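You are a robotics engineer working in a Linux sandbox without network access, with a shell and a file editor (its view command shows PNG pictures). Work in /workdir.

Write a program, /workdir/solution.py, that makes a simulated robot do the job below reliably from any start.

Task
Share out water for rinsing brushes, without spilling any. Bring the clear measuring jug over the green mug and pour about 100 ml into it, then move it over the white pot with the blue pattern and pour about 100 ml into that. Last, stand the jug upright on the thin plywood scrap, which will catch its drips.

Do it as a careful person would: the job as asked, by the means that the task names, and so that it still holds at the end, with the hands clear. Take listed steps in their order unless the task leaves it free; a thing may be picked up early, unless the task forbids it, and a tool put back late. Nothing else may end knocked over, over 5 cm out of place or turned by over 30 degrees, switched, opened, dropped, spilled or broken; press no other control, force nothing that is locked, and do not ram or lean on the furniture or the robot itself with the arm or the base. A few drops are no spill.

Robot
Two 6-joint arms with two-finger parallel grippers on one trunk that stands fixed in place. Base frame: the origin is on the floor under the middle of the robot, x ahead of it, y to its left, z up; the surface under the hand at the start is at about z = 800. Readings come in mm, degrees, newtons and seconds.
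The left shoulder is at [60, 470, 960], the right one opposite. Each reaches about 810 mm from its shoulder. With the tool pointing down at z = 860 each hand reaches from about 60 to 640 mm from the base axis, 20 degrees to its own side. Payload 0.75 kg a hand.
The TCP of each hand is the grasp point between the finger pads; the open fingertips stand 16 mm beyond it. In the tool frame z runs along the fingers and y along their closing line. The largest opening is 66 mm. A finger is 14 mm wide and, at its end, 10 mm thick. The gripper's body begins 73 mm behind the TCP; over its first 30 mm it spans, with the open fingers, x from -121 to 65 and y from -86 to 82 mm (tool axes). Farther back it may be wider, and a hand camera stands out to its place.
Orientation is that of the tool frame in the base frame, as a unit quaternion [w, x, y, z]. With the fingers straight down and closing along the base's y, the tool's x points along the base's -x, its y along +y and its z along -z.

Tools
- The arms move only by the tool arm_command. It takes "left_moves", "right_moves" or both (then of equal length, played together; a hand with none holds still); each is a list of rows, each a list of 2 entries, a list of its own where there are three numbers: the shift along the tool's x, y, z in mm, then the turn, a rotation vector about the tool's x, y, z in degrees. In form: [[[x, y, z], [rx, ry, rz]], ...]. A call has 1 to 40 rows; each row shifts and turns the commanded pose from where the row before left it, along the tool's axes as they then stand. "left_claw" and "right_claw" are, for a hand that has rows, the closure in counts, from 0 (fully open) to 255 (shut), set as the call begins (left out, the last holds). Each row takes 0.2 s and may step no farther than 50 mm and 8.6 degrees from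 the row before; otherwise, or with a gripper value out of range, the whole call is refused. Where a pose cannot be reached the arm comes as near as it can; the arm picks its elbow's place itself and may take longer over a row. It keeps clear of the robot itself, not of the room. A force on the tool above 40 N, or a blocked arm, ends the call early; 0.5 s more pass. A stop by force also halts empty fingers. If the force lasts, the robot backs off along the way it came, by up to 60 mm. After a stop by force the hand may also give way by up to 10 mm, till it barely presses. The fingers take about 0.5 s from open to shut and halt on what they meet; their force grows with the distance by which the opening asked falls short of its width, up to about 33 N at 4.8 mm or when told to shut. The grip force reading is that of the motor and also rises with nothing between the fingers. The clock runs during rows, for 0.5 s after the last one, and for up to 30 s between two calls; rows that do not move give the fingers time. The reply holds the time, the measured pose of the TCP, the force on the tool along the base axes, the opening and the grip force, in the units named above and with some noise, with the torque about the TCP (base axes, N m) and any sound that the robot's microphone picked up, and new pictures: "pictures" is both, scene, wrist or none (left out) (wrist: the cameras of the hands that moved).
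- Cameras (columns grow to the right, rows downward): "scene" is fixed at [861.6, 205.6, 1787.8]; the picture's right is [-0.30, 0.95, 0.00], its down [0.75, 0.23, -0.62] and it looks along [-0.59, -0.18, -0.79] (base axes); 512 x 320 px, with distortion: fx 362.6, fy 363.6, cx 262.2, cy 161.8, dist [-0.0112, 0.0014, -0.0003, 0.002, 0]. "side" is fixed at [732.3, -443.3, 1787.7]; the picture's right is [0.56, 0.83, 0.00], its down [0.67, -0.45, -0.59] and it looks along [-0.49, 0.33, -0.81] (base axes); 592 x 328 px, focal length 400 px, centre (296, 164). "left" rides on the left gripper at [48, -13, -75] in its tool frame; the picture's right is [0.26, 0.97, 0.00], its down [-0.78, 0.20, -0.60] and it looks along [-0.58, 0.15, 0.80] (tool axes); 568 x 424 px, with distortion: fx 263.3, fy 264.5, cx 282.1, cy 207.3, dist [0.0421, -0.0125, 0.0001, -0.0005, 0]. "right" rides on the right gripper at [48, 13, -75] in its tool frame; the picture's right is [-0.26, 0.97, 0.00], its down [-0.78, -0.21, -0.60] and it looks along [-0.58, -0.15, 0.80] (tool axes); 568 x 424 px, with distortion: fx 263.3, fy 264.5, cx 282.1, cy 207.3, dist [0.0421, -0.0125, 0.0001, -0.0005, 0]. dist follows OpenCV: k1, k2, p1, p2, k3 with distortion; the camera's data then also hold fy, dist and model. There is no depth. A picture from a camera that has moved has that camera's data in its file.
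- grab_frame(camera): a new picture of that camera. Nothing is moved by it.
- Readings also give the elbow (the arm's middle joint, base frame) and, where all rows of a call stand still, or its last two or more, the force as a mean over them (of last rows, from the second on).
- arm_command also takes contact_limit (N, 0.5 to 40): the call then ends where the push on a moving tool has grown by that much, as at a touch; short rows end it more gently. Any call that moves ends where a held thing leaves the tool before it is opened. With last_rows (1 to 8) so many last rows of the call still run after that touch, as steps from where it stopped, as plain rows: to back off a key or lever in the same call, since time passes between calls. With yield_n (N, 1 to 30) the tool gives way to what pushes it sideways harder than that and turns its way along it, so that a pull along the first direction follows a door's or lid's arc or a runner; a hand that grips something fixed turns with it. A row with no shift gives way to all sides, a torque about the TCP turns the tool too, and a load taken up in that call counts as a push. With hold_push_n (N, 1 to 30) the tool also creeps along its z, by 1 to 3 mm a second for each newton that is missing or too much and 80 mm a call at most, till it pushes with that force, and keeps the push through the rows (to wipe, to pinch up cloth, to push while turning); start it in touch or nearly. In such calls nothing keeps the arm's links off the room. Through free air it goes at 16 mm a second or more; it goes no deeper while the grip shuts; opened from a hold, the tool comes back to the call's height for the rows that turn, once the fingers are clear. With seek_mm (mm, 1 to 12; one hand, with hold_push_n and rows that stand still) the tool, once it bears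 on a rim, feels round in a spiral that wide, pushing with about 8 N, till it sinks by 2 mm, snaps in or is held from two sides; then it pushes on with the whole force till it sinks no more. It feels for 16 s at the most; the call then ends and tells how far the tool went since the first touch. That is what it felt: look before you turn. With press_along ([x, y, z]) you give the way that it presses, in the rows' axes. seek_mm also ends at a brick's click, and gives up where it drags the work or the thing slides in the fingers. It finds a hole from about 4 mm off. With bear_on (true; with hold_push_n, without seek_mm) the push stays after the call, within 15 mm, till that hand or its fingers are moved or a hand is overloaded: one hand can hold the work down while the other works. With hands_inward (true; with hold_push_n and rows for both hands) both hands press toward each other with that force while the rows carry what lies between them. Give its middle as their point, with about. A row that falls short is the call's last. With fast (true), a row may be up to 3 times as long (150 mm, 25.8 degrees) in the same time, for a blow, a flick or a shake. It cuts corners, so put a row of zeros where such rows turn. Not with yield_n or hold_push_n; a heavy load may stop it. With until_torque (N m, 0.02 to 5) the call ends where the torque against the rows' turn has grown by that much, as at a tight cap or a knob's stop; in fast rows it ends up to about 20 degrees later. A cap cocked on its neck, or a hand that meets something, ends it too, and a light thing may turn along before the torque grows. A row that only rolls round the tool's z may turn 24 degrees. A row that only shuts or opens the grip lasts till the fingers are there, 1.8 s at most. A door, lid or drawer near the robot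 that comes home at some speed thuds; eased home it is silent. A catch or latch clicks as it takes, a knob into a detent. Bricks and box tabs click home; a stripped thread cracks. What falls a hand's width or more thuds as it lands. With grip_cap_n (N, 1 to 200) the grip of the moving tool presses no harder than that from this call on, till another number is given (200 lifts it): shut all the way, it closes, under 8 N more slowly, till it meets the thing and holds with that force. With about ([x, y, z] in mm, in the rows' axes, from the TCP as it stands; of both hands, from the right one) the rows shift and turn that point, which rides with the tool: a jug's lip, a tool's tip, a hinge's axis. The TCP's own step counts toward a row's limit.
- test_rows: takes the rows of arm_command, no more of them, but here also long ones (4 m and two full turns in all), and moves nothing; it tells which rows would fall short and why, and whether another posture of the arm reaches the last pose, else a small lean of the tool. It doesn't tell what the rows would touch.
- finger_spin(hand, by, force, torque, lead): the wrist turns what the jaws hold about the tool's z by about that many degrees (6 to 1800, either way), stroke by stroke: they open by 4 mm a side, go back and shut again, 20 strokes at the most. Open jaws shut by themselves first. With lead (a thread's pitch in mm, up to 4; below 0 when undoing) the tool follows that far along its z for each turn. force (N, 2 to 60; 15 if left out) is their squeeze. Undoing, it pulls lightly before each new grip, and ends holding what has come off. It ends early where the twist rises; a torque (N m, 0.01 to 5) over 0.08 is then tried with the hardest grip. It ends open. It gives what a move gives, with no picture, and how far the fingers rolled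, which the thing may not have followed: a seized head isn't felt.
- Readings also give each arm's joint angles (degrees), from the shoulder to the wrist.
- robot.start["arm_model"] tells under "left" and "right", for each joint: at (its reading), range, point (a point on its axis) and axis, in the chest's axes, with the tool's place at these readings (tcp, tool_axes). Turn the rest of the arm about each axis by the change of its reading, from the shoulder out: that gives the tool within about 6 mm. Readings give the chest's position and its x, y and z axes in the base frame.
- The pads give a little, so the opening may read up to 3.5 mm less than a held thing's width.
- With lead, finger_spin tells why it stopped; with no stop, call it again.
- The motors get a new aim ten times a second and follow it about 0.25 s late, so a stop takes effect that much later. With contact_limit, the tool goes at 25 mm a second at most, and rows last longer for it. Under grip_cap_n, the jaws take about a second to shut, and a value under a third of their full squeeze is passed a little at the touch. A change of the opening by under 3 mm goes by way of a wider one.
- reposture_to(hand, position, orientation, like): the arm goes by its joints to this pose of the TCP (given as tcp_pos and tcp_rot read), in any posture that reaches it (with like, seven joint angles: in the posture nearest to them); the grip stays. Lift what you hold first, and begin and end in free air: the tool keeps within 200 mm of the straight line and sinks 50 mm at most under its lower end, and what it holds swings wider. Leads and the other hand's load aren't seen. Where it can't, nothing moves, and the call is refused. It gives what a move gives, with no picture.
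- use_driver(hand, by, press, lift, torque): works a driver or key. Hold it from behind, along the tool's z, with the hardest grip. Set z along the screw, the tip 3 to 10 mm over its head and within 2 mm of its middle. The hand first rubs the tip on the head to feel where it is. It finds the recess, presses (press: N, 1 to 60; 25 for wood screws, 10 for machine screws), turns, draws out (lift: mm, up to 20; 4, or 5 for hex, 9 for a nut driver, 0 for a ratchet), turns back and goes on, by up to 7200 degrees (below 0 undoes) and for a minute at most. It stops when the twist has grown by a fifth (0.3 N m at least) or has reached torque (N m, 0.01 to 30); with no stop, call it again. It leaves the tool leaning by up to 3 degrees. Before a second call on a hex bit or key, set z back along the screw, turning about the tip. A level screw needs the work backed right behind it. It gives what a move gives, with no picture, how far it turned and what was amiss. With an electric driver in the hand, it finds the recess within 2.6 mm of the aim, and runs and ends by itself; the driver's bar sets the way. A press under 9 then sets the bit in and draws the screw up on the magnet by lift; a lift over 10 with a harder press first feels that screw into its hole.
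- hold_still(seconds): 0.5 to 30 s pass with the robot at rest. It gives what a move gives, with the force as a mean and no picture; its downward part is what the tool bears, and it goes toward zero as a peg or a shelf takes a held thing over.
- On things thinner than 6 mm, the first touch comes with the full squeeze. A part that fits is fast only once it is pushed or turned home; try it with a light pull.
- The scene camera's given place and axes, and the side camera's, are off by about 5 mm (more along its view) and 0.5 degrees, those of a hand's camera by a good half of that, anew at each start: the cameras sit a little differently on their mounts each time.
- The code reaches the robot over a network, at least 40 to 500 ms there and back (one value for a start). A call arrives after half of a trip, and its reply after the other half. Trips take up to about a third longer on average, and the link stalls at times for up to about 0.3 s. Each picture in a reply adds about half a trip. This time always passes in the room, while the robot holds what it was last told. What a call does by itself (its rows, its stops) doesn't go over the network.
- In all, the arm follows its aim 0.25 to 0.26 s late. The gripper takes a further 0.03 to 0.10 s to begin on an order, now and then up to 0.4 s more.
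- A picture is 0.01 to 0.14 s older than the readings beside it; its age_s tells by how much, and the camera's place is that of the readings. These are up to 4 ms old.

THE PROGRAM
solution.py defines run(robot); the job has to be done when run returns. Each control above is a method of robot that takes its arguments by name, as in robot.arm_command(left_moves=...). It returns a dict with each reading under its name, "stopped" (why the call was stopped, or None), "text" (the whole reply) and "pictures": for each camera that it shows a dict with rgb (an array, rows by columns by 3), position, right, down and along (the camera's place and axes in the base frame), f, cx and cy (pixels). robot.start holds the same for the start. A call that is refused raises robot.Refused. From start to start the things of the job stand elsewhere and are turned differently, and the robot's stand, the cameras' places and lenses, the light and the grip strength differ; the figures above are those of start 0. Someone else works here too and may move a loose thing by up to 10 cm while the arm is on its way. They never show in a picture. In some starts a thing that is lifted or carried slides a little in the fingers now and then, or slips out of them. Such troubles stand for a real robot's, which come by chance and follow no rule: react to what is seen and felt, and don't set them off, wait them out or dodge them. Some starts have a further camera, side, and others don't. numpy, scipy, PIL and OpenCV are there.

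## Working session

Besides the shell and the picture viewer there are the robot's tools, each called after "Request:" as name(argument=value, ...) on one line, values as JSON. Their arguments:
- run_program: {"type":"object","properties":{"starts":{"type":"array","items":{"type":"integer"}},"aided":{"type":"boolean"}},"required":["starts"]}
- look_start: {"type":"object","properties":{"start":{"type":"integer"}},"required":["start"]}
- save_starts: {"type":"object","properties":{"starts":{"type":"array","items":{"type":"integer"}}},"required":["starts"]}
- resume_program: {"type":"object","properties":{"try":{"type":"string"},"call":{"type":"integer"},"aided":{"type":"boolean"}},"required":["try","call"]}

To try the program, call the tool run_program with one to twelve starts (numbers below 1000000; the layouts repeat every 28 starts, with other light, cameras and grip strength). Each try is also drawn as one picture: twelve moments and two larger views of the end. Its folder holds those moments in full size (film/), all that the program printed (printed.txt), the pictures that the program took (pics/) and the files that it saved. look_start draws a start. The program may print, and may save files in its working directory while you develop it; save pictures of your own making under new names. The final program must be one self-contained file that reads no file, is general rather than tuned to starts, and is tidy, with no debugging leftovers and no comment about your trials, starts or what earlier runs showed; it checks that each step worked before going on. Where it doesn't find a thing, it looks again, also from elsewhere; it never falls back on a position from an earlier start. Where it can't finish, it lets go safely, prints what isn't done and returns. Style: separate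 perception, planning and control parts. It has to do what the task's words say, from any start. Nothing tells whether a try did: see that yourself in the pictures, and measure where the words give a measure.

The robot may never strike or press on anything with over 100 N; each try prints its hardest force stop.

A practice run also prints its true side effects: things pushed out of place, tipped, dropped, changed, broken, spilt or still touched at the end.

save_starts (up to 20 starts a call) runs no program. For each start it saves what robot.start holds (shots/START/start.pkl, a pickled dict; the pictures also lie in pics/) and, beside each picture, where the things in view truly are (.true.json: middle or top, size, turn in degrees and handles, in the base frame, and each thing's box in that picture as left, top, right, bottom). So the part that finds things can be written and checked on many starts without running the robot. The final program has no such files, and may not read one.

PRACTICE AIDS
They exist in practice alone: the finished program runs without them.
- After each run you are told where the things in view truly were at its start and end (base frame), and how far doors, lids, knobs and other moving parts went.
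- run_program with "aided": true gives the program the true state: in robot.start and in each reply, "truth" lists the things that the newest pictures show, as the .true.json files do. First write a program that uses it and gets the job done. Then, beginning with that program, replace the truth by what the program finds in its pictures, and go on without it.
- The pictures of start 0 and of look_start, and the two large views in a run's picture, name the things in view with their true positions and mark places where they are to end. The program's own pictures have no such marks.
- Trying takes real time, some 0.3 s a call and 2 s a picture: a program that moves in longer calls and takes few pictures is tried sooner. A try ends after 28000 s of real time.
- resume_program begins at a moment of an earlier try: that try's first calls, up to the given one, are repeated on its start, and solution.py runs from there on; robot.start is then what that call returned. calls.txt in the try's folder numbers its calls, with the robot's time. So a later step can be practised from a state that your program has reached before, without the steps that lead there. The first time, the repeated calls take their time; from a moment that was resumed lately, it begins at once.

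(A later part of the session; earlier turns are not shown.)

```bash
cd /workdir; cat src/g_planning.py
```

```text
# =============================================================================
# Planning
# =============================================================================

PORTION = 100.0
WRISTS = (-1, 1)
APPROACH = 55.0
CLEAR_HEIGHT = TABLE_Z + JUG_HEIGHT + 20    # a hand above this passes over all the things
STAND_EDGE, STAND_TOP = 170.0, 835.0        # the robot's own base plate
REST = np.array([0.0, -35, 95, 0, 100, 0])
POUR_TILTS, BEARINGS = np.arange(0.0, 81, 8), np.arange(0, 360, 10)
RIMS = {"mug": (MUG_RADIUS, MUG_HEIGHT), "pot": (POT_RADIUS, POT_HEIGHT)}
JUG_POINTS = np.vstack([circle(jug_radius(z), z, around(14) + np.pi / 14) for z in (0, 35, 70, 100, 125, 145)]
                       + [[LIP, (64, 0, 130), (HANDLE_X - 6, 0, 42), (HANDLE_X - 6, 0, 90)]])


@dataclass(eq=False)
class Hold:
    """A way for one arm to hold the jug."""
    hand: str
    wrist: int
    tool: np.ndarray        # pose of the tool in the jug's frame
    opening: float          # of the fingers on the way in
    widths: tuple           # least and most between them when they hold
    lift: float             # height to which the jug is raised before it is carried
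    pours: bool             # firm enough to pour with
    droop: float = 0.0      # degrees by which the lifted jug will hang forward

    @property
    def grip(self):
        """Expected pose of the carried jug in the tool frame."""
        pivot = shift(*self.tool[:3, 3])
        return inverse(self.tool) @ pivot @ turn(1, self.droop) @ inverse(pivot)


def handle_hold(hand, wrist, side, pitch):
    """From the side, one finger through the handle, so that the jug cannot slide out."""
    tool = shift(HANDLE_X, 0, 80) @ turn(2, side * 90) @ turn(1, 90 + pitch) @ shift(0, 0, 1)
    return Hold(hand, wrist, tool, opening=30, widths=(7, 13), lift=140, pours=True, droop=3)


def rim_hold(hand, angle, slant):
    """Pinches the wall from above. It serves to turn a jug whose handle is out of reach."""
    height = JUG_HEIGHT - 20
    taper = math.degrees(math.atan2(JUG_TOP - JUG_FOOT, JUG_HEIGHT))
    wall = turn(2, angle) @ shift(jug_radius(height) - JUG_WALL / 2, 0, height) @ turn(1, taper)
    tool = wall @ turn(2, -90) @ turn(1, 180 + slant)
    return Hold(hand, 1, tool, opening=34, widths=(1, 9), lift=40, pours=False)


HOLDS = [handle_hold(*way) for way in itertools.product(HANDS, WRISTS, (-1, 1), (10, 16))]
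HOLDS += [rim_hold(hand, side * angle, slant) for hand in HANDS for side in (-1, 1)
          for angle, slant in ((55, 0), (125, 0), (90, -28), (90, 28))]


@dataclass
class Leg:
    """One spell of carrying: pick the jug up, pour into `targets`, stand it at `stand`."""
    hold: Hold
    targets: list
    stand: np.ndarray
    place: object           # "plywood", or the x and y of a stand on the table


def jug_balls(poses):
    points = apply(poses, JUG_POINTS)
    return np.concatenate([points, np.ones(points.shape[:-1] + (1,))], -1)


def ball_gap(first, second):
    """Least distance between two sets of balls; `first` may have leading axes."""
    distance = np.linalg.norm(first[..., :, None, :3] - second[..., None, :, :3], axis=-1)
    return (distance - first[..., :, None, 3] - second[..., None, :, 3]).min((-1, -2))


def solid_gap(balls, solids):
    """Least distance from balls to upright cylinders (x, y, radius, top)."""
    beside = np.hypot(balls[..., None, 0] - solids[:, 0], balls[..., None, 1] - solids[:, 1]) - solids[:, 2]
    above = balls[..., None, 2] - solids[:, 3]
    distance = np.hypot(np.maximum(beside, 0), np.maximum(above, 0)) + np.minimum(np.maximum(beside, above), 0)
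    return (distance - balls[..., None, 3]).min((-1, -2))


def joint_line(start, end, step=4.0):
    return np.linspace(start, end, 2 + int(np.abs(end - start).max() / step))


def shortfall(value, ample, least):
    """0 where `value` is ample, rising to 1 at the least allowed, and infinite below."""
    value = np.nan_to_num(value, nan=-999.0)
    return np.where(value < least, np.inf, np.clip((ample - value) / (ample - least), 0, 1) ** 2)


def strain(q):
    """Cost of postures near a joint limit, or so stretched that friction reads as a large force."""
    return shortfall(joint_margin(q), 20, 4) + shortfall(q[..., 2], 70, 29)


def chain_cost(q):
    """Cost of a straight move of the tool through the postures along the last but one axis."""
    with np.errstate(invalid="ignore"):
        jump = np.abs(np.diff(q, axis=-2)).max((-1, -2), initial=0)
    return strain(q).max(-1) + shortfall(-jump, -20, -45) + shortfall(np.abs(q[..., 4]).min(-1), 25, 9)


def usable_part(path):
    """The path up to where the arm can no longer follow it."""
    end = len(path)
    while end > 1 and np.isinf(chain_cost(path[:end])):
        end -= 1
    return path[:end]


class Planner:
    """Chooses postures and paths from the belief. It moves nothing."""

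    def __init__(self, belief):
        self.belief = belief
        self.random = np.random.default_rng(1)

    # --- clearance -----------------------------------------------------------------

    def solids(self, with_jug):
        b = self.belief
        rows = [(*SHOULDER[hand][:2], 85, 930) for hand in HANDS]
        for name in b.anchor:
            if name == "jug" and (b.holder or not with_jug):
                continue
            pose = b.pose(name)
            for x, radius, height in SOLIDS[name]:
                if name in b.unturned:
                    x, radius = 0, abs(x) + radius
                rows.append((*apply(pose, np.array([[x, 0, 0]]))[0, :2], radius, pose[2, 3] + height))
        return np.array(rows)

    def floor(self, balls):
        """Height to stay above: away from the job's things, tall clutter may stand."""
        things = np.array([self.belief.pose(name)[:2, 3] for name in self.belief.anchor] or [[400, 0]])
        away = np.linalg.norm(balls[..., None, :2] - things, axis=-1).min(-1)
        clutter = np.clip(2 * np.minimum(away - 290, balls[..., 0] - 400), 0, 290)
        return np.where(balls[..., 0] - balls[..., 3] < STAND_EDGE, STAND_TOP, TABLE_Z + 6 + clutter)

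    def occupied(self, hand, q):
        """Balls that fill an arm, and the jug if it holds it, at all these postures."""
        b = self.belief
        balls = b.balls(hand, q).reshape(-1, 4)
        if b.holder != hand:
            return balls
        return np.vstack([balls, jug_balls(b.tool(hand, q) @ b.grip()).reshape(-1, 4)[::3] + [0, 0, 0, 14]])

    def gap(self, hand, q, opening, grip=None, at_jug=False, others=()):
        """Clearance of the arm at postures q, and of the jug if held with `grip`.

        `at_jug` leaves out the standing jug; `others` are further balls to keep clear of.
        """
        frames = self.belief.frames(hand, q)
        balls = arm_balls(frames, opening)
        forearm = len(hand_balls(0))
        upper_arm = forearm + len(FOREARM_BALLS)
        moving = balls[..., :upper_arm, :]
        gaps = [(moving[..., 2] - moving[..., 3] - self.floor(moving)).min(-1),
                solid_gap(moving, self.solids(grip is None and not at_jug)),
                ball_gap(balls[..., :forearm - 2, :], balls[..., upper_arm:, :]),
                ball_gap(balls[..., 8:forearm - 2, :], balls[..., forearm:upper_arm - 1, :]) + 18]
        if grip is not None:
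            jug = jug_balls(frames[-1] @ grip)
            gaps += [solid_gap(jug, self.solids(False)), ball_gap(jug[..., ::2, :], balls[..., forearm:, :])]
            balls = np.concatenate([balls, jug[..., ::2, :]], -2)
        if len(others):
            gaps.append(ball_gap(balls, others) - 25)
        return np.nan_to_num(np.min(gaps, 0), nan=-999.0)

    def other_arm(self, hand):
        return self.occupied(OTHER[hand], self.belief.joints[OTHER[hand]])

    def lowest(self, hand, q):
        balls = self.belief.balls(hand, q)[..., :len(hand_balls(0)), :]
        return (balls[..., 2] - balls[..., 3]).min(-1)

    def burden(self, hand, q, grip, portions=0):
        """Cost of postures in which the shoulder can hardly raise the jug, once so many portions are out."""
        torque = shoulder_torque(hand, q, grip, self.belief.weight(portions * PORTION))
        return shortfall(SHOULDER_STRENGTH - torque, 1.2, 0)

    # --- picking up and standing -------------------------------------------------------

    def way_in(self, hold, stands):
        """Postures on the way in to the standing jug."""
        steps = shift(0, 0, np.linspace(-APPROACH, 0, 4))
        return self.belief.solve(hold.hand, stands[..., None, :, :] @ hold.tool @ steps, hold.wrist)

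    def way_up(self, hold, stands):
        """Postures on the way up from there with the jug hanging level."""
        steps = shift(0, 0, np.arange(0, hold.lift + 1, 20))
        return self.belief.solve(hold.hand, steps @ stands[..., None, :, :] @ inverse(hold.grip), hold.wrist)

    def way_down(self, hold, stand, height):
        """Postures that lower the held jug from where it is to this height over a stand."""
        b = self.belief
        heights = np.linspace(b.pose("jug")[2, 3] - stand[2, 3], height, 8)
        return usable_part(b.solve(hold.hand, shift(0, 0, heights) @ stand @ inverse(hold.grip), hold.wrist))

    def stand_cost(self, hold, stands):
        """Cost of picking the jug up from, or standing it at, each stand."""
        way_in, way_up = self.way_in(hold, stands), self.way_up(hold, stands)
        cost = chain_cost(np.concatenate([way_in, way_up[:, :3]], 1))
        ok = np.isfinite(cost)
        if ok.any():
            gap = self.gap(hold.hand, way_in[ok][:, [0, 2, 3]], hold.opening, at_jug=True).min(-1)
            cost[ok] += (shortfall(gap, 30, 8) + 0.3 * shortfall(-np.abs(way_in[ok, -1, 3]), -100, -172)
                         + np.minimum(chain_cost(way_up[ok]), 1))
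        return cost + (0 if hold.pours else 1)

    def lift_cost(self, hold, stands, portions):
        return self.burden(hold.hand, self.belief.solve(hold.hand, stands @ hold.tool, hold.wrist), hold.grip, portions)

    # --- pouring -------------------------------------------------------------------------

    def pour_poses(self, target, bearing, tilts):
        """Poses of the jug as it tips toward `bearing`, its lip over the target."""
        radius, height = RIMS[target]
        tilts = np.asarray(tilts, float)
        drop = JUG_HEIGHT * np.cos(np.radians(tilts)) * np.clip((58 - tilts) / 30, 0, 1)
        back = radius * 0.2 + 50 * np.clip((40 - tilts) / 40, 0, 1)
        lip = shift(-back, 0, height + 26 + np.maximum(drop, 0)) @ turn(1, tilts) @ shift(*-LIP)
        place = shift(*self.belief.pose(target)[:2, 3], TABLE_Z)
        return place @ turn(2, np.asarray(bearing)[..., None]) @ lip

    def pour_postures(self, hold, target, bearing, tilts):
        poses = self.pour_poses(target, bearing, tilts)
        return self.belief.solve(hold.hand, poses @ inverse(hold.grip), hold.wrist)

    def pour_costs(self, hold, target, bearings, portions=0):
        """Cost of pouring into the target toward each bearing."""
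        q = self.pour_postures(hold, target, bearings, POUR_TILTS)
        cost = chain_cost(q) + self.burden(hold.hand, q, hold.grip, portions).max(-1) + (0 if hold.pours else np.inf)
        ok = np.isfinite(cost)
        if ok.any():
            gap = self.gap(hold.hand, q[ok], HANDLE_THICKNESS, hold.grip).min(-1)
            cost[ok] += shortfall(gap, 22, 3) + 0.3 * shortfall(-np.abs(q[ok, 0, 3]), -100, -172)
        return cost

    # --- the order of legs -----------------------------------------------------------------

    def free_spots(self, known):
        """Places between the things, where the table is known to be flat and free."""
        b = self.belief
        corners = [b.pose(name)[:2, 3] for name in ("mug", "pot", "plywood")] + list(known)
        hull = cv2.convexHull(np.array(corners, np.float32))
        grid = [p for p in itertools.product(range(240, 640, 30), range(-400, 300, 45))
                if cv2.pointPolygonTest(hull, p, False) >= 0]
        spots = np.array(grid + list(known), float)
        on_board = apply(inverse(b.pose("plywood")), np.column_stack([spots, 0 * spots[:, 0]]))
        beside = np.maximum(np.abs(on_board[:, :2]) - np.array(PLYWOOD_SIZE[:2]) / 2, 0)
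        return spots[np.linalg.norm(beside, axis=1) > JUG_FOOT + 12]

    def stands_at(self, spots, z):
        """Stands at these spots in every turn, and the cost of how near they are to the things."""
        stands = (shift(spots[:, 0], spots[:, 1], z)[:, None] @ turn(2, np.arange(0, 360, 15))).reshape(-1, 4, 4)
        cost = shortfall(solid_gap(jug_balls(stands), self.solids(False)), 55, 8 if z > TABLE_Z else 20)
        return stands[np.isfinite(cost)], cost[np.isfinite(cost)]

    def final_stands(self):
        board = self.belief.pose("plywood")
        along = np.array([0, -18, 18])
        spots = apply(board, np.stack([along, 0 * along, 0 * along], -1))
        stands, cost = self.stands_at(spots, TABLE_Z + PLYWOOD_SIZE[2])
        return stands, cost + 0.03 * np.linalg.norm(stands[:, :2, 3] - board[:2, 3], axis=1)

    def next_leg(self, targets, known_spots, held, penalty):
        """First leg of the cheapest way to serve the targets in order and end on the plywood.

        `held` is the Hold that has the jug already, if any. `penalty(hold, step)` is the
        added cost of a step that has failed before.
        """
        leg_cost, stages = 2.0, len(targets) + 1
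        holds = HOLDS + ([held] if held else [])
        spots, spot_cost = self.stands_at(self.free_spots(known_spots), TABLE_Z)
        finals, final_cost = self.final_stands()
        at_spot = np.array([self.stand_cost(hold, spots) for hold in holds]) + spot_cost / 2
        if held:
            at_spot[-1] += [penalty(held, tuple(spot[:2, 3])) for spot in spots]
        at_final = np.array([self.stand_cost(hold, finals) + penalty(hold, "plywood") for hold in holds]) + final_cost
        lifts = np.array([[self.lift_cost(hold, spots, stage) for hold in holds] for stage in range(stages)])
        pours = np.array([[self.pour_costs(hold, target, BEARINGS, stage).min() + penalty(hold, target)
                           for stage, target in enumerate(targets)] for hold in holds]).reshape(len(holds), -1)

        from_spot = np.full((stages, len(spots)), np.inf)
        for _ in range(5):
            ending = at_spot[None] + from_spot[:, None]
            onward = ending.min(-1, initial=np.inf)
            onward[-1] = np.minimum(onward[-1], at_final.min(-1, initial=np.inf))
            carrying = np.array([[pours[:, k:j].sum(1) + onward[j] + (0 if j >= k else np.inf)
                                  for j in range(stages)] for k in range(stages)])
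            from_spot = (leg_cost + at_spot[None] + lifts + carrying.min(1)[..., None])[:, :len(HOLDS)].min(1)

        if held:
            first = np.array([np.inf] * len(HOLDS) + [0])
        else:
            here = self.belief.pose("jug")[None]
            first = np.array([(self.stand_cost(hold, here) + self.lift_cost(hold, here, 0))[0] + penalty(hold, "jug")
                              for hold in holds])
        total = carrying[0] + first
        done, way = np.unravel_index(total.argmin(), total.shape)
        if not np.isfinite(total[done, way]):
            return None
        last = done == len(targets) and at_final[way].min(initial=np.inf) <= onward[done, way]
        stand = finals[at_final[way].argmin()] if last else spots[ending[done, way].argmin()]
        return Leg(holds[way], targets[:done], stand, "plywood" if last else tuple(stand[:2, 3]))

    def refuges(self, hold, known_spots):
        """Every stand that this hold can put the jug on, the easy and near ones first."""
        stands, cost = (np.concatenate(parts) for parts in zip(
            self.final_stands(), self.stands_at(self.free_spots(known_spots), TABLE_Z)))
        away = to_twist(inverse(self.belief.pose("jug")) @ stands) * spread_of(2, 1)
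        cost = cost + self.stand_cost(hold, stands) + np.linalg.norm(away, axis=1) / 100
        return [stands[i] for i in np.argsort(cost) if np.isfinite(cost[i])]

    # --- paths -------------------------------------------------------------------------------

    def climb(self, hand, q):
        """Postures straight up from q, until the empty hand is above the things."""
        b = self.belief
        rises = np.arange(20, CLEAR_HEIGHT - self.lowest(hand, q) + 20, 20)
        path = usable_part(np.vstack([q, b.solve(hand, shift(0, 0, rises) @ b.tool(hand, q), np.sign(q[4]))]))
        gap = self.gap(hand, path, b.opening[hand])
        return path[np.logical_and.accumulate(gap >= min(gap[0], 15) - 3)]

    def route(self, hand, goal, tries=60):
        """Pieces of path that take the empty hand to `goal` clear of everything, or None."""
        b, others = self.belief, self.other_arm(hand)
        up, down = self.climb(hand, b.joints[hand]), self.climb(hand, goal)[::-1]
        start, end = up[-1], down[0]

        def margins(path):
            return np.array([self.gap(hand, path, b.opening[hand], others=others) - 25,
                             self.lowest(hand, path) - CLEAR_HEIGHT])

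        def clear(path):
            have = margins(path)
            gone = np.r_[0, np.abs(np.diff(path, axis=0)).max(1).cumsum()]
            need = np.minimum(have[:, :1] + gone / 3, have[:, -1:] + (gone[-1] - gone) / 3) - 4
            return (have >= np.minimum(need, 0)).all()

        def raised(q, amount):
            return q - amount * np.array([0, 1, 0.3, 0, 0, 0])

        detours = [[], [raised((start + end) / 2, 12)], [raised(start, 15), raised(end, 15)],
                   [raised(start, 30), raised(end, 30)], [raised(start, 15), REST, raised(end, 15)]]
        detours += [[raised(q, 15) + self.random.normal(size=6) * [20, 15, 15, 20, 20, 20] for q in (start, end)]
                    for _ in range(tries)]
        for vias in detours:
            if all(np.isfinite(strain(via)) for via in vias):
                points = [start, *vias, end]
                pieces = [joint_line(a, c) for a, c in zip(points, points[1:])]
                if clear(np.vstack(pieces)):
                    return [piece for piece in [up, *pieces, down] if len(piece) > 1]
        return None

    def carry_route(self, hand, goal, tries=500):
        """Postures that carry the jug upright to `goal` clear of everything, or None.

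        Routes rise, swing the wrist round the shoulder in a random bow, and come down.
        """
        b, others, grip = self.belief, self.other_arm(hand), self.belief.grip()
        ends = np.array([b.joints[hand], goal])
        jugs = b.tool(hand, ends) @ grip
        wrist = inverse(grip) @ shift(0, 0, -HAND_LENGTH)
        x, y, z = (jugs[:, :3, 3] + turn(2, heading(jugs))[:, :3, :3] @ wrist[:3, 3] - SHOULDER[hand]).T
        swing = np.degrees(np.arctan2(y, x))
        first, last = np.column_stack([swing, np.hypot(x, y), z, heading(jugs) - swing])

        def chance(low, high):
            return self.random.uniform(low, high, (tries, 1))

        steps = np.linspace(0, 1, 51)
        gone, risen = np.clip((steps - 0.1) / 0.8, 0, 1), np.minimum(10 * np.minimum(steps, 1 - steps), 1)
        swing, reach, height, _ = first[:, None] + (last - first)[:, None] * gone
        bow, size = np.sin(np.pi * gone), chance(0, 1)
        swing, reach = swing + bow * size * chance(-25, 25), reach + bow * size * chance(-220, 140)
        height = height + risen * np.maximum(z.min() + chance(0, 190) - height, 0) + bow * size * chance(0, 140)
        spin = wrap(last[3] - first[3])
        spin = np.where(chance(0, 360) < abs(spin), spin - 360 * np.sign(spin), spin)
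        yaw = swing + first[3] + spin * gone ** np.exp(size * chance(-0.7, 0.7))
        poses = (shift(*SHOULDER[hand]) @ turn(2, swing) @ shift(reach, 0, height) @ turn(2, yaw - swing)
                 @ shift(*-wrist[:3, 3]) @ inverse(grip))
        paths = b.solve(hand, poses, np.sign(goal[4]))
        paths[:, 0], paths[:, -1] = ends
        moves = np.abs(np.diff(paths, axis=1)).max(-1)
        burden = np.minimum(self.burden(hand, paths[:, 1:], grip), 5) * (np.diff(paths[..., 1]) < -0.05)
        cost = (shortfall(joint_margin(paths).min(1), 10, 2) + shortfall(paths[..., 2].min(1), 70, 25)
                + shortfall(np.abs(paths[..., 4]).min(1), 22, 7) + shortfall(-moves.max(1), -15, -30)
                + burden.max(1) + np.nan_to_num(moves.sum(1)) / 300)

        def gap(q):
            return self.gap(hand, q, b.opening[hand], grip, others=others)

        need = np.minimum((gap(ends)[:, None] - 4 + 150 * np.array([steps, 1 - steps])).min(0), 22)
        for index in np.argsort(cost)[:np.isfinite(cost).sum()]:
            if all((gap(paths[index, part]) >= need[part]).all() for part in (np.s_[5::8], np.s_[:])):
                return paths[index]
        return None

    # --- looking ---------------------------------------------------------------------------------

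    def stations(self, hold):
        """Postures that show the upright jug to the other hand's camera, the nearest good one first."""
        b, hand = self.belief, hold.hand
        jug, swings = b.pose("jug"), np.arange(-40, 91, 10)
        upright = shift(*jug[:2, 3], max(jug[2, 3], TABLE_Z + POT_HEIGHT + 25)) @ turn(2, heading(jug))
        poses = shift(*SHOULDER[hand]) @ turn(2, MIRROR[hand] * swings) @ shift(*-SHOULDER[hand]) @ upright
        q = b.solve(hand, poses @ inverse(hold.grip), hold.wrist)
        reach = np.linalg.norm(poses[:, :2, 3] - SHOULDER[OTHER[hand]][:2], axis=1)
        cost = (np.abs(swings) + np.maximum(np.abs(reach - 570) - 70, 0) / 2 + np.maximum(300 - poses[:, 0, 3], 0) / 3
                + 10 * strain(q) + 10 * shortfall(self.gap(hand, q, b.opening[hand], hold.grip), 25, 12)
                + 10 * np.minimum(self.burden(hand, q, hold.grip), 5))
        return q[np.argsort(cost)[:np.isfinite(cost).sum()]]

    def viewpoints(self, picture, point, elevations, distances, others):
        """Clear postures from which a hand's camera sees `point` above the fingers."""
        hand = picture.name
        grid = np.array(list(itertools.product(range(0, 360, 15), elevations, distances, range(0, 360, 30))), float)
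        grid += self.random.uniform(-1, 1, grid.shape) * [7, 4, 25, 15]
        cameras = (shift(*point) @ turn(2, grid[:, 0]) @ turn(1, 90 + grid[:, 1]) @ shift(0, 0, -grid[:, 2])
                   @ turn(2, grid[:, 3]) @ turn(0, -13))
        q = np.vstack([self.belief.solve(hand, cameras @ inverse(picture.mount), wrist) for wrist in WRISTS])
        with np.errstate(invalid="ignore"):
            ok = (strain(q) < 0.9) & (np.abs(q[:, 4]) > 14) & (np.abs(q[:, 3]) < 135)
        ok[ok] = self.lowest(hand, q[ok]) > CLEAR_HEIGHT
        nearness = np.tile(grid[:, 2], 2)[ok] * self.random.uniform(1, 2, ok.sum())
        clear = (posture for posture in q[ok][np.argsort(nearness)]
                 if self.gap(hand, posture, FULL_OPENING, others=others) > 30)
        return np.array(list(itertools.islice(clear, 60))).reshape(-1, 6)

    def views(self, picture, names, goal, work=None, level=None):
        """New postures for a hand's camera to see the things, the most telling about `goal` first.

        `work` are postures of the other arm to keep clear of; it is to be seen in the last of them.
        Given a `level`, the water's surface at that height in the jug is to be seen as well.
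        """
        b, hand, other = self.belief, picture.name, OTHER[picture.name]
        now = b.joints[other]
        work = np.vstack([now] if work is None else [now, work])
        others = self.occupied(other, work)
        b.joints[other] = work[-1]
        point = np.mean([apply(b.pose(name), MIDDLES[name][None])[0] for name in names], 0)
        if level:
            point, elevations, distances = point - 20 * UP, (16, 27, 38, 48), (255, 290, 330)
        else:
            elevations = (72, 84) if names[0] in b.unturned else (28, 42, 58, 75)
            distances = (260, 320, 400, 490)
        postures = self.viewpoints(picture, point, elevations, distances, others)
        postures = postures[np.abs(postures - b.joints[hand]).max(1, initial=0) > 15]
        doubts = self.doubts_left(picture, postures, names, goal, level)
        b.joints[other] = now
        return postures[np.argsort(doubts)]

    def doubts_left(self, picture, postures, names, goal, level):
        """For each posture, how much doubt about `goal` a picture from there would leave."""
        b = self.belief
        slope = b.slope(goal)[1] * spread_of(0.7, 1)[:, None]
        saved, doubts = b.snapshot(), []
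        blockers = {name: b.blockers(picture, name) for name in names}
        for q in postures:
            b.forget("shake", np.diag(b.PRIORS["shake"] ** 2))
            doubt = np.abs(q - b.joints[picture.name]).max() / 600
            for name in names:
                pose, relation = b.relation(picture, name, q)
                view = b.view(picture, name, pose, b.pose(name), blockers[name], foreseen=True)
                motion = picture.edge_motion(view.edges, pose, view.normal)
                b.correct(relation, np.zeros(6), motion.T @ (view.contrast[:, None] ** 2 * motion))
                doubt += 2 * max(0.0, 1 - view.contrast.sum() / (130 if name == "jug" else 90))
                if level:
                    view = b.view(picture, name, pose, b.pose(name), blockers[name], water_edges(level, UP), True)
                    rise = picture.edge_motion(view.edges, pose, view.normal)[:, 5] * view.contrast
                    doubt += 8 / (np.linalg.norm(rise) + 0.1)
            doubts.append(doubt + math.sqrt(np.trace(slope @ b.cov @ slope.T)))
            b.restore(saved)
        return doubts
```

```bash
cd /workdir; head -c 29000 src/i_job.py
```

```text
# =============================================================================
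# The job
# =============================================================================

class Job:
    """Finds the things, then plans and does one step at a time, checking each."""

    TILES = list(itertools.product(range(240, 661, 60), range(-620, 450, 60)))
    NEAR_ENOUGH = 13.0      # ml by which a portion may fall short
    AGREEMENT = 13.0        # ml within which two opinions on the water confirm each other
    MOST_STEPS, MOST_TROUBLES = 40, 10

    def __init__(self, robot):
        self.belief = Belief()
        self.eyes = Eyes(self.belief)
        self.planner = Planner(self.belief)
        self.arms = Arms(robot, self.belief)
        self.fixed = [name for name in ("scene", "side") if name in robot.start["pictures"]]
        self.unseen = list(EDGES)       # things that still have to be found and seen from close by
        self.waiting = ["mug", "pot"]
        self.poured = dict.fromkeys(self.waiting, 0.0)
        self.gauged = False             # whether the water was seen since the jug was last tipped
        self.hold = None
        self.spots = []                 # where the jug has stood
        self.failures = Counter()
        self.finished = False

    # --- moving and looking -----------------------------------------------------------

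    def free_hands(self, name="jug"):
        """The hands that hold nothing, the one nearer to the thing first."""
        b = self.belief
        place = b.pose(name)[:3, 3] if name in b.anchor else np.zeros(3)
        return sorted((hand for hand in HANDS if hand != b.holder), key=lambda hand: math.dist(place, SHOULDER[hand]))

    def go(self, hand, posture):
        """Take the empty hand to a posture. False if no clear way is found."""
        if np.abs(self.belief.joints[hand] - posture).max() < 3:
            return True
        pieces = self.planner.route(hand, posture)
        for piece in pieces or ():
            self.arms.travel(hand, piece)
        return pieces is not None

    def rest(self, hand):
        """Draw a hand back out of the way, unless it has the jug."""
        if hand != self.belief.holder and not self.go(hand, REST):
            raise Trouble(f"there is no clear way to draw back the {hand} arm")

    def snap(self, camera):
        data = self.arms.photograph(camera)
        return self.eyes.picture(camera, data, self.arms.read.get(camera))

    def glance(self, cameras, names):
        """Take in a picture from each camera. Returns the names of the things seen."""
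        return {name for camera in cameras for name in self.eyes.observe(self.snap(camera), names)}

    def post(self, hand, names, goal, work=None, level=None):
        """Move an empty hand to a new, good place for seeing things. False if there is none.

        `work` are postures that the other arm is about to take; the view is chosen for the last.
        """
        b = self.belief
        if work is None:
            self.rest(OTHER[hand])
        if b.opening[hand] < FULL_OPENING - 3:
            self.arms.fingers(hand, FULL_OPENING)
        postures = self.planner.views(self.eyes.samples[hand], names, goal, work, level)
        return any(self.go(hand, q) for q in postures[:6])

    def look(self, hand, name, goal):
        """Whether a hand's camera, from a new place, sees a standing thing."""
        return self.post(hand, [name], goal) and name in self.glance([hand], [name])

    def inspect(self, name):
        """Whether a close look shows the thing, and which way the jug's handle points."""
        b, hands = self.belief, self.free_hands(name)
        near, far, misses = hands[0], hands[-1], 0
        for hand in (near, near, far, near, far):
            if not self.look(hand, name, lambda x: b.pose(name, x)):
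                misses += 1
            elif name != "jug" or name not in b.unturned:
                return True
            if misses > 2:
                break
        return False

    def overviews(self):
        """Sets of pictures of the table: from the fixed cameras, then from a hand above each part."""
        for hand in HANDS:
            self.rest(hand)
        yield [self.snap(camera) for camera in self.fixed]
        for hand, y in itertools.product(self.free_hands(), (0, 180, -180, 360, -360)):
            self.rest(OTHER[hand])
            postures = self.planner.viewpoints(self.eyes.samples[hand], (430, y, TABLE_Z), (65, 80), (450,),
                                               self.planner.other_arm(hand))
            if any(self.go(hand, q) for q in postures[:6]):
                yield [self.snap(hand)]

    def find(self, name):
        """Search the table for a thing that is not where it was believed to be."""
        for pictures in self.overviews():
            for stand in self.eyes.candidates(name, pictures, self.TILES)[:2]:
                saved = self.belief.snapshot()
                self.eyes.adopt(name, stand, 20)
                if self.inspect(name):
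                    return
                self.belief.restore(saved)
        raise Lost(f"the {name} was not found standing on the table")

    def survey(self):
        """Get a first idea of where the things stand."""
        first = [self.snap(hand) for hand in HANDS]
        pictures = next(self.overviews())
        self.belief.overview = pictures[0], self.belief.camera(pictures[0])
        for name in EDGES:
            for stand in self.eyes.candidates(name, pictures, self.TILES)[:1]:
                self.eyes.adopt(name, stand, 20)
        for picture in pictures + first:
            self.eyes.observe(picture)

    def has_moved(self, name, before, distance):
        b = self.belief
        return name == "jug" and name in b.unturned or math.dist(b.pose(name)[:2, 3], before[:2, 3]) > distance

    def doubt_thing(self, name, why):
        """Have a thing looked for again, and end the present step."""
        self.unseen.append(name)
        raise Trouble(why)

    # --- picking the jug up -------------------------------------------------------------

    def sight_jug(self, hold):
        """Look with the hand that is to grasp until its way to the jug is known well."""
        b, before = self.belief, self.belief.pose("jug")
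        for _ in range(5):
            posture = self.planner.way_in(hold, b.pose("jug"))[-1]
            if self.has_moved("jug", before, 25) or np.isnan(posture).any():
                return False

            def goal(x):
                return inverse(b.tool(hold.hand, posture, x)) @ b.pose("jug", x) @ hold.tool

            if self.look(hold.hand, "jug", goal) and b.doubt(goal) < 2.4:
                return not self.has_moved("jug", before, 25)
        self.doubt_thing("jug", "the jug could not be seen well enough to grasp it")

    def draw_near(self, hold):
        """Bring the open hand before the jug, by stages. False if the jug has been moved meanwhile."""
        b, planner, hand = self.belief, self.planner, hold.hand
        stand = b.pose("jug")
        self.arms.fingers(hand, hold.opening)
        if np.isinf(planner.stand_cost(hold, stand[None])[0]):
            raise Trouble("the jug cannot be reached that way")
        way_in = planner.way_in(hold, stand)
        descent = planner.climb(hand, way_in[0])[::-1]
        for posture in descent[0], descent[-1]:
            if not self.go(hand, posture):
                raise Trouble("there is no clear way to the jug")
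            seen = "jug" in self.glance([*self.fixed, hand], ["jug"])
            if not seen and self.post(OTHER[hand], ["jug"], lambda x: b.pose("jug", x), np.vstack([descent, way_in])):
                seen = "jug" in self.glance([OTHER[hand]], ["jug"])
            if not seen:
                self.doubt_thing("jug", "the jug was not seen before the hand")
            if self.has_moved("jug", stand, 9):
                return False
        return True

    def pick_up(self, hold):
        b, arms, planner, hand = self.belief, self.arms, self.planner, hold.hand
        if not (self.sight_jug(hold) and self.draw_near(hold)):
            return
        self.rest(OTHER[hand])
        stand = b.pose("jug")
        way_in = planner.way_in(hold, stand)
        try:
            arms.follow(hand, way_in[:3], Arms.SLOW)
            arms.follow(hand, way_in[2:], Arms.SLOW, free=False)
            arms.settle(hand)
            if arms.miss(hand) > 8 or not hold.widths[0] < arms.fingers(hand, 0) < hold.widths[1]:
                self.doubt_thing("jug", "the fingers did not close on the jug as they should")
        except Trouble:
            self.let_go(hold)
            raise

        if all(math.dist(stand[:2, 3], spot) > 20 for spot in self.spots):
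            self.spots.append(tuple(stand[:2, 3]))
        self.hold = hold
        b.take(hand, replace(hold, tool=inverse(stand) @ b.tool(hand)).grip)
        arms.bear(hand, b.weight())
        arms.follow(hand, usable_part(planner.way_up(self.held(), stand)), Arms.SLOW)
        self.see_held()

    def held(self):
        """The present Hold as it is measured. After too long a slide it is not fit to pour with."""
        tool = inverse(self.belief.grip())
        slide = to_twist(inverse(self.hold.tool) @ tool)
        firm = tool[2, 3] < self.hold.tool[2, 3] + 19 and slide[5] > -8 and abs(slide[1]) < 12
        return replace(self.hold, tool=tool, droop=0, pours=self.hold.pours and firm)

    def has_slipped_out(self):
        return self.hold and self.belief.opening[self.hold.hand] < self.hold.widths[0] / 2

    def check_grip(self):
        if self.has_slipped_out():
            raise Trouble("the jug has left the fingers")

    def let_go(self, hold):
        """Open the fingers and draw them straight back."""
        b, hand = self.belief, hold.hand
        self.arms.fingers(hand, hold.opening)
        back = b.tool(hand, self.arms.aim[hand]) @ shift(0, 0, np.linspace(0, -APPROACH, 4))
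        self.arms.follow(hand, usable_part(b.solve(hand, back, hold.wrist)), Arms.SLOW, free=False)

    # --- carrying and watching ----------------------------------------------------------

    def carry(self, goals):
        """Carry the jug to the first of these postures that has a clear way. Returns its index."""
        hand = self.hold.hand
        if len(goals) and np.abs(goals[0] - self.belief.joints[hand]).max() < 5:
            return 0
        self.rest(OTHER[hand])
        for index, goal in enumerate(goals):
            path = self.planner.carry_route(hand, goal)
            if path is not None:
                self.arms.follow(hand, path, Arms.CAREFUL)
                self.check_grip()
                return index
        raise Trouble("there is no clear way to carry the jug")

    def watch(self, name, work):
        """Post the free hand to see the held jug and a thing during the `work`."""
        b = self.belief
        b.loosen(1)
        self.post(OTHER[b.holder], ["jug", name], lambda x: inverse(b.pose(name, x)) @ b.pose("jug", x), work)

    def see_held(self, *names):
        """Look at the held jug and these things with all cameras that can. Returns what was seen."""
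        self.check_grip()
        return self.eyes.observe_held([self.snap(camera) for camera in (OTHER[self.hold.hand], *self.fixed)], names)

    def arrive(self, work, name, *others):
        """See the jug and the thing it was brought to, from elsewhere if need be."""
        seen = set()
        for _ in range(3):
            self.watch(name, work)
            seen |= self.see_held(name, *others)
            if {"jug", name} <= seen:
                return
        if name not in seen:
            self.doubt_thing(name, f"the {name} was not seen beside the jug")
        raise Trouble(f"the jug was not seen beside the {name}")

    # --- measuring the water ------------------------------------------------------------------

    def water_pictures(self):
        """Close pictures of the upright jug from a free hand, each from a new place."""
        b, hand = self.belief, self.free_hands()[0]
        if self.hold:
            if math.dist(b.tool(hand)[:3, 3], b.pose("jug")[:3, 3]) < 300:
                yield self.snap(hand)
            self.carry(self.planner.stations(self.held()))
        for _ in range(5):
            if self.post(hand, ["jug"], lambda x: b.pose("jug", x), level=level_of_volume(b.volume or 300)):
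                yield self.snap(hand)

    def gauge(self):
        """Collect opinions on the water in the jug until two agree. Its last tilt gives the first."""
        opinions = [] if self.belief.volume is None else [self.belief.volume]
        for picture in self.water_pictures():
            self.check_grip()
            seen = self.eyes.observe_held([picture]) if self.hold else self.eyes.observe(picture, ["jug"])
            volume = self.eyes.water_volume(picture) if "jug" in seen else None
            if volume is not None:
                opinions.append(volume)
                if np.diff(sorted(opinions)).min(initial=np.inf) < self.AGREEMENT:
                    break
        if not opinions:
            self.doubt_thing("jug", "the water in the jug could not be seen")
        self.account(float(np.median(opinions)))
        self.gauged = True

    def account(self, volume):
        """Book what has left the jug to the vessel whose turn it is."""
        b = self.belief
        if b.volume is not None:
            self.poured[self.waiting[0]] += b.volume - volume
        b.volume = volume

    # --- pouring ----------------------------------------------------------------------------

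    def tip(self, target, bearing, first, last, speed):
        """Tip the jug from one tilt to another, its lip staying over the target."""
        hold, tilts = self.held(), np.linspace(first, last, 2 + int(abs(last - first) / 3))
        path = self.planner.pour_postures(hold, target, bearing, tilts)
        if not (joint_margin(path) > 0).all():
            raise Trouble(f"the jug cannot be tipped over the {target} from here")
        self.arms.follow(hold.hand, path, speed)

    def take_aim(self, target, bearing, tilt):
        """Make sure that the lip of the tipped jug is where it should be."""
        b, place = self.belief, self.belief.pose(target)
        for allowed in (6, 6, 9, RIMS[target][0] / 3):
            seen = self.see_held(target)
            if "jug" not in seen or self.has_moved(target, place, 12) or not self.held().pours:
                break
            lips = apply(np.array([b.pose("jug"), *self.planner.pour_poses(target, bearing, [tilt])]), LIP[None])
            if np.linalg.norm(lips[0] - lips[1]) < allowed:
                return
            self.tip(target, bearing, tilt, tilt, Arms.SLOW)
            self.arms.settle(self.hold.hand)
        raise Trouble(f"the jug's lip was not seen over the {target}")

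    def upright(self, way):
        """Bring the tipped jug upright, back along the postures `way`."""
        b, hand = self.belief, self.hold.hand
        for last_try in (False, False, True):
            back = way[lean(b.tool(hand, way[:, None]) @ b.grip())[:, 0] < lean(b.pose("jug")) - 3][::-1]
            try:
                return self.arms.follow(hand, np.vstack([self.arms.aim[hand], back, way[0]]), Arms.CAREFUL)
            except Trouble:
                if last_try or self.has_slipped_out():
                    raise

    def pour(self, target, bearing, offset):
        """Pour what the target still lacks, creeping up on the tilt for it. Returns the tilt reached.

        `offset` is how much more tilt than its shape suggests the jug has been seen to need.
        """
        b, hand, before = self.belief, self.hold.hand, self.belief.volume
        way = usable_part(self.planner.pour_postures(self.held(), target, bearing, np.arange(0, 81, 4)))
        keep = before - (PORTION - self.poured[target])
        brink, full = tilt_for_volume(before) - 6, tilt_for_volume(keep) + offset
        try:
            self.tip(target, bearing, 0, brink, Arms.CAREFUL)
            self.take_aim(target, bearing, brink)
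            self.tip(target, bearing, brink, brink + 4, Arms.SLOW)
            self.account(keep)
            self.gauged, reached = False, 0.0
            for first, last in itertools.pairwise((brink + 4, full - 1, full)):
                self.tip(target, bearing, first, last, Arms.GENTLE)
                self.arms.wait(3.0)
                seen = self.see_held(target)
                reached = max(reached, float(lean(b.pose("jug"))))
                if reached > full - 0.4 or "jug" not in seen:
                    break
            self.account(min(before, capacity(reached - offset)))
            self.tip(target, bearing, last, min(brink, last - 8), Arms.CAREFUL)
            self.arms.wait(1.0)
        finally:
            self.upright(way)
        self.arms.bear(hand, b.weight())
        self.arms.wait(1.0)
        return reached

    def has_enough(self, target):
        return self.poured[target] > PORTION - self.NEAR_ENOUGH or self.belief.volume < self.NEAR_ENOUGH

    def serve(self, target):
        """Bring the jug over the target and pour, topping up until the jug has given a portion."""
        b, planner, place = self.belief, self.planner, self.belief.pose(target)
        costs = planner.pour_costs(self.held(), target, BEARINGS)
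        bearings = BEARINGS[np.argsort(costs)[:min(8, np.isfinite(costs).sum())]]
        works = planner.pour_postures(self.held(), target, bearings, POUR_TILTS)
        choice = self.carry(works[:, 0])
        bearing, work = bearings[choice], works[choice, [0, 2, 4, 6, 10, 8]]
        self.arrive(work, target)
        watcher = OTHER[self.hold.hand]
        post, offset = b.joints[watcher], 0.0
        for _ in range(4):
            if self.has_moved(target, place, 15) or not self.held().pours:
                return
            if np.isinf(planner.pour_costs(self.held(), target, [bearing])[0]):
                raise Trouble(f"the jug cannot be tipped over the {target} as it is held now")
            reached = self.pour(target, bearing, offset)
            self.gauge()
            if self.has_enough(target):
                return
            offset = reached - tilt_for_volume(b.volume)
            self.carry(work[:1])
            self.go(watcher, post)
            if target not in self.see_held(target):
                self.arrive(work, target)
        raise Trouble(f"the {target} has not had its portion")

    # --- standing the jug -----------------------------------------------------------------------

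    def set_down(self, stand):
        """Carry the jug over a stand, make sure of the place, lower it and let go."""
        b, planner = self.belief, self.planner
        places = {name: b.pose(name) for name in ("mug", "pot", "plywood")}
        way_up = usable_part(planner.way_up(self.held(), stand))
        self.carry(way_up[:1:-1])
        on_board = stand[2, 3] > TABLE_Z + 1
        beside = "plywood" if on_board else min(places, key=lambda name: math.dist(places[name][:2, 3], stand[:2, 3]))
        self.arrive(np.vstack([planner.way_in(self.held(), stand)[:1], way_up[::-2], way_up[2]]), beside, *places)
        if any(self.has_moved(name, place, 15) for name, place in places.items()):
            return
        if on_board:
            stand = shift(*(b.pose("plywood") - places["plywood"])[:2, 3], 0) @ stand
        self.lower(stand, beside)

    def lower(self, stand, beside):
        """Lower the jug to just over its stand, look at how it hangs, then stand it and let go."""
        b, arms, planner, hand = self.belief, self.arms, self.planner, self.hold.hand
        if np.isinf(planner.stand_cost(self.held(), stand[None])[0]):
            raise Trouble("the jug cannot be stood there as it is held now")
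        arms.follow(hand, planner.way_down(self.held(), stand, 25), Arms.SLOW)
        self.see_held(beside)
        hold = self.held()
        arms.follow(hand, planner.way_down(hold, stand, 10), Arms.GENTLE)
        arms.settle(hand)
        arms.follow(hand, planner.way_down(hold, stand, -2), Arms.GENTLE, free=False)
        arms.bear(hand, 0)
        if b.pose("jug")[2, 3] > stand[2, 3] + 10:
            raise Trouble("the jug did not come down to its stand")
        b.release(stand[2, 3], 5)
        self.hold = None
        self.unseen.append("jug")
        self.let_go(hold)

    def on_plywood(self):
        b = self.belief
        place = (inverse(b.pose("plywood")) @ b.pose("jug"))[:2, 3]
        return (np.abs(place) < np.array(PLYWOOD_SIZE[:2]) / 2 - JUG_FOOT + 10).all()

    # --- the whole ----------------------------------------------------------------------------------

    def step(self):
        """Do the next thing: look for what is in doubt, measure the water, or move the jug."""
        b = self.belief
        if b.overview is None:
            self.survey()
        if not self.hold and "jug" in b.unturned and "jug" not in self.unseen:
            self.unseen.append("jug")
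        while self.unseen:
            if self.hold:
                self.carry(self.planner.stations(self.held()))
            if self.unseen[0] not in b.anchor or not self.inspect(self.unseen[0]):
                self.find(self.unseen[0])
            self.unseen.pop(0)
        if not self.gauged:
            return self.gauge()
        if self.waiting and self.has_enough(self.waiting[0]):
            self.waiting.pop(0)
        if not self.hold and not self.waiting and self.on_plywood():
            self.finished = True
        else:
            self.move_jug()

    def move_jug(self):
        """Plan the rest of the job afresh and do its first move."""
        held = self.hold and self.held()

        def penalty(hold, move):
            return 3 * self.failures[self.hold if hold is held else hold, move]

        leg = self.planner.next_leg(self.waiting, self.spots or [tuple(self.belief.pose("jug")[:2, 3])], held, penalty)
        if leg is None:
            raise Lost("the arms cannot reach what is left of the job")
        attempt = self.hold or leg.hold, "jug" if not held else leg.targets[0] if leg.targets else leg.place
        try:
            if not held:
                self.pick_up(leg.hold)
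            elif leg.targets:
                self.serve(leg.targets[0])
            else:
                self.set_down(leg.stand)
        except Trouble:
            self.failures[attempt] += 1
            raise

    def forget_jug_if_lost(self):
        if self.has_slipped_out():
            self.belief.drop()
            self.arms.load[self.hold.hand] = 0.0
            self.hold = None
            self.unseen.append("jug")

    def work(self):
        troubles = 0
        for _ in range(self.MOST_STEPS):
            try:
                self.step()
            except Trouble as trouble:
                troubles += 1
                if troubles > self.MOST_TROUBLES:
                    raise Lost(trouble) from trouble
                print(f"Trying again, because {trouble}.")
                self.forget_jug_if_lost()
            if self.finished:
                return
        raise Lost("the job takes too many steps")

    def withdraw(self):
        """Stand the jug somewhere safe if it is still held, and draw both hands back."""
        self.forget_jug_if_lost()
        for stand in self.planner.refuges(self.held(), self.spots)[:40:5] if self.hold else ():
            with contextlib.suppress(Trouble):
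                if self.hold:
                    self.carry(usable_part(self.planner.way_up(self.held(), stand))[:1:-1])
                    self.lower(stand, "plywood")
        for hand in 2 * HANDS:
            with contextlib.suppress(Trouble):
                self.rest(hand)

    def report(self):
        for target, amount in self.poured.items():
            enough = amount > PORTION - self.NEAR_ENOUGH
            print(f"The {target} has had about {amount:.0f} ml" + ("." if enough else ": not done."))
        if self.finished:
            print("The jug stands on the plywood.")
        else:
            print("Not done: standing the jug on the plywood" + ("; it is still held." if self.hold else "."))


def run(robot):
    job = Job(robot)
    try:
        job.work()
    except Lost as reason:
        print(f"Stopping, because {reason}.")
    job.withdraw()
    job.report()
```

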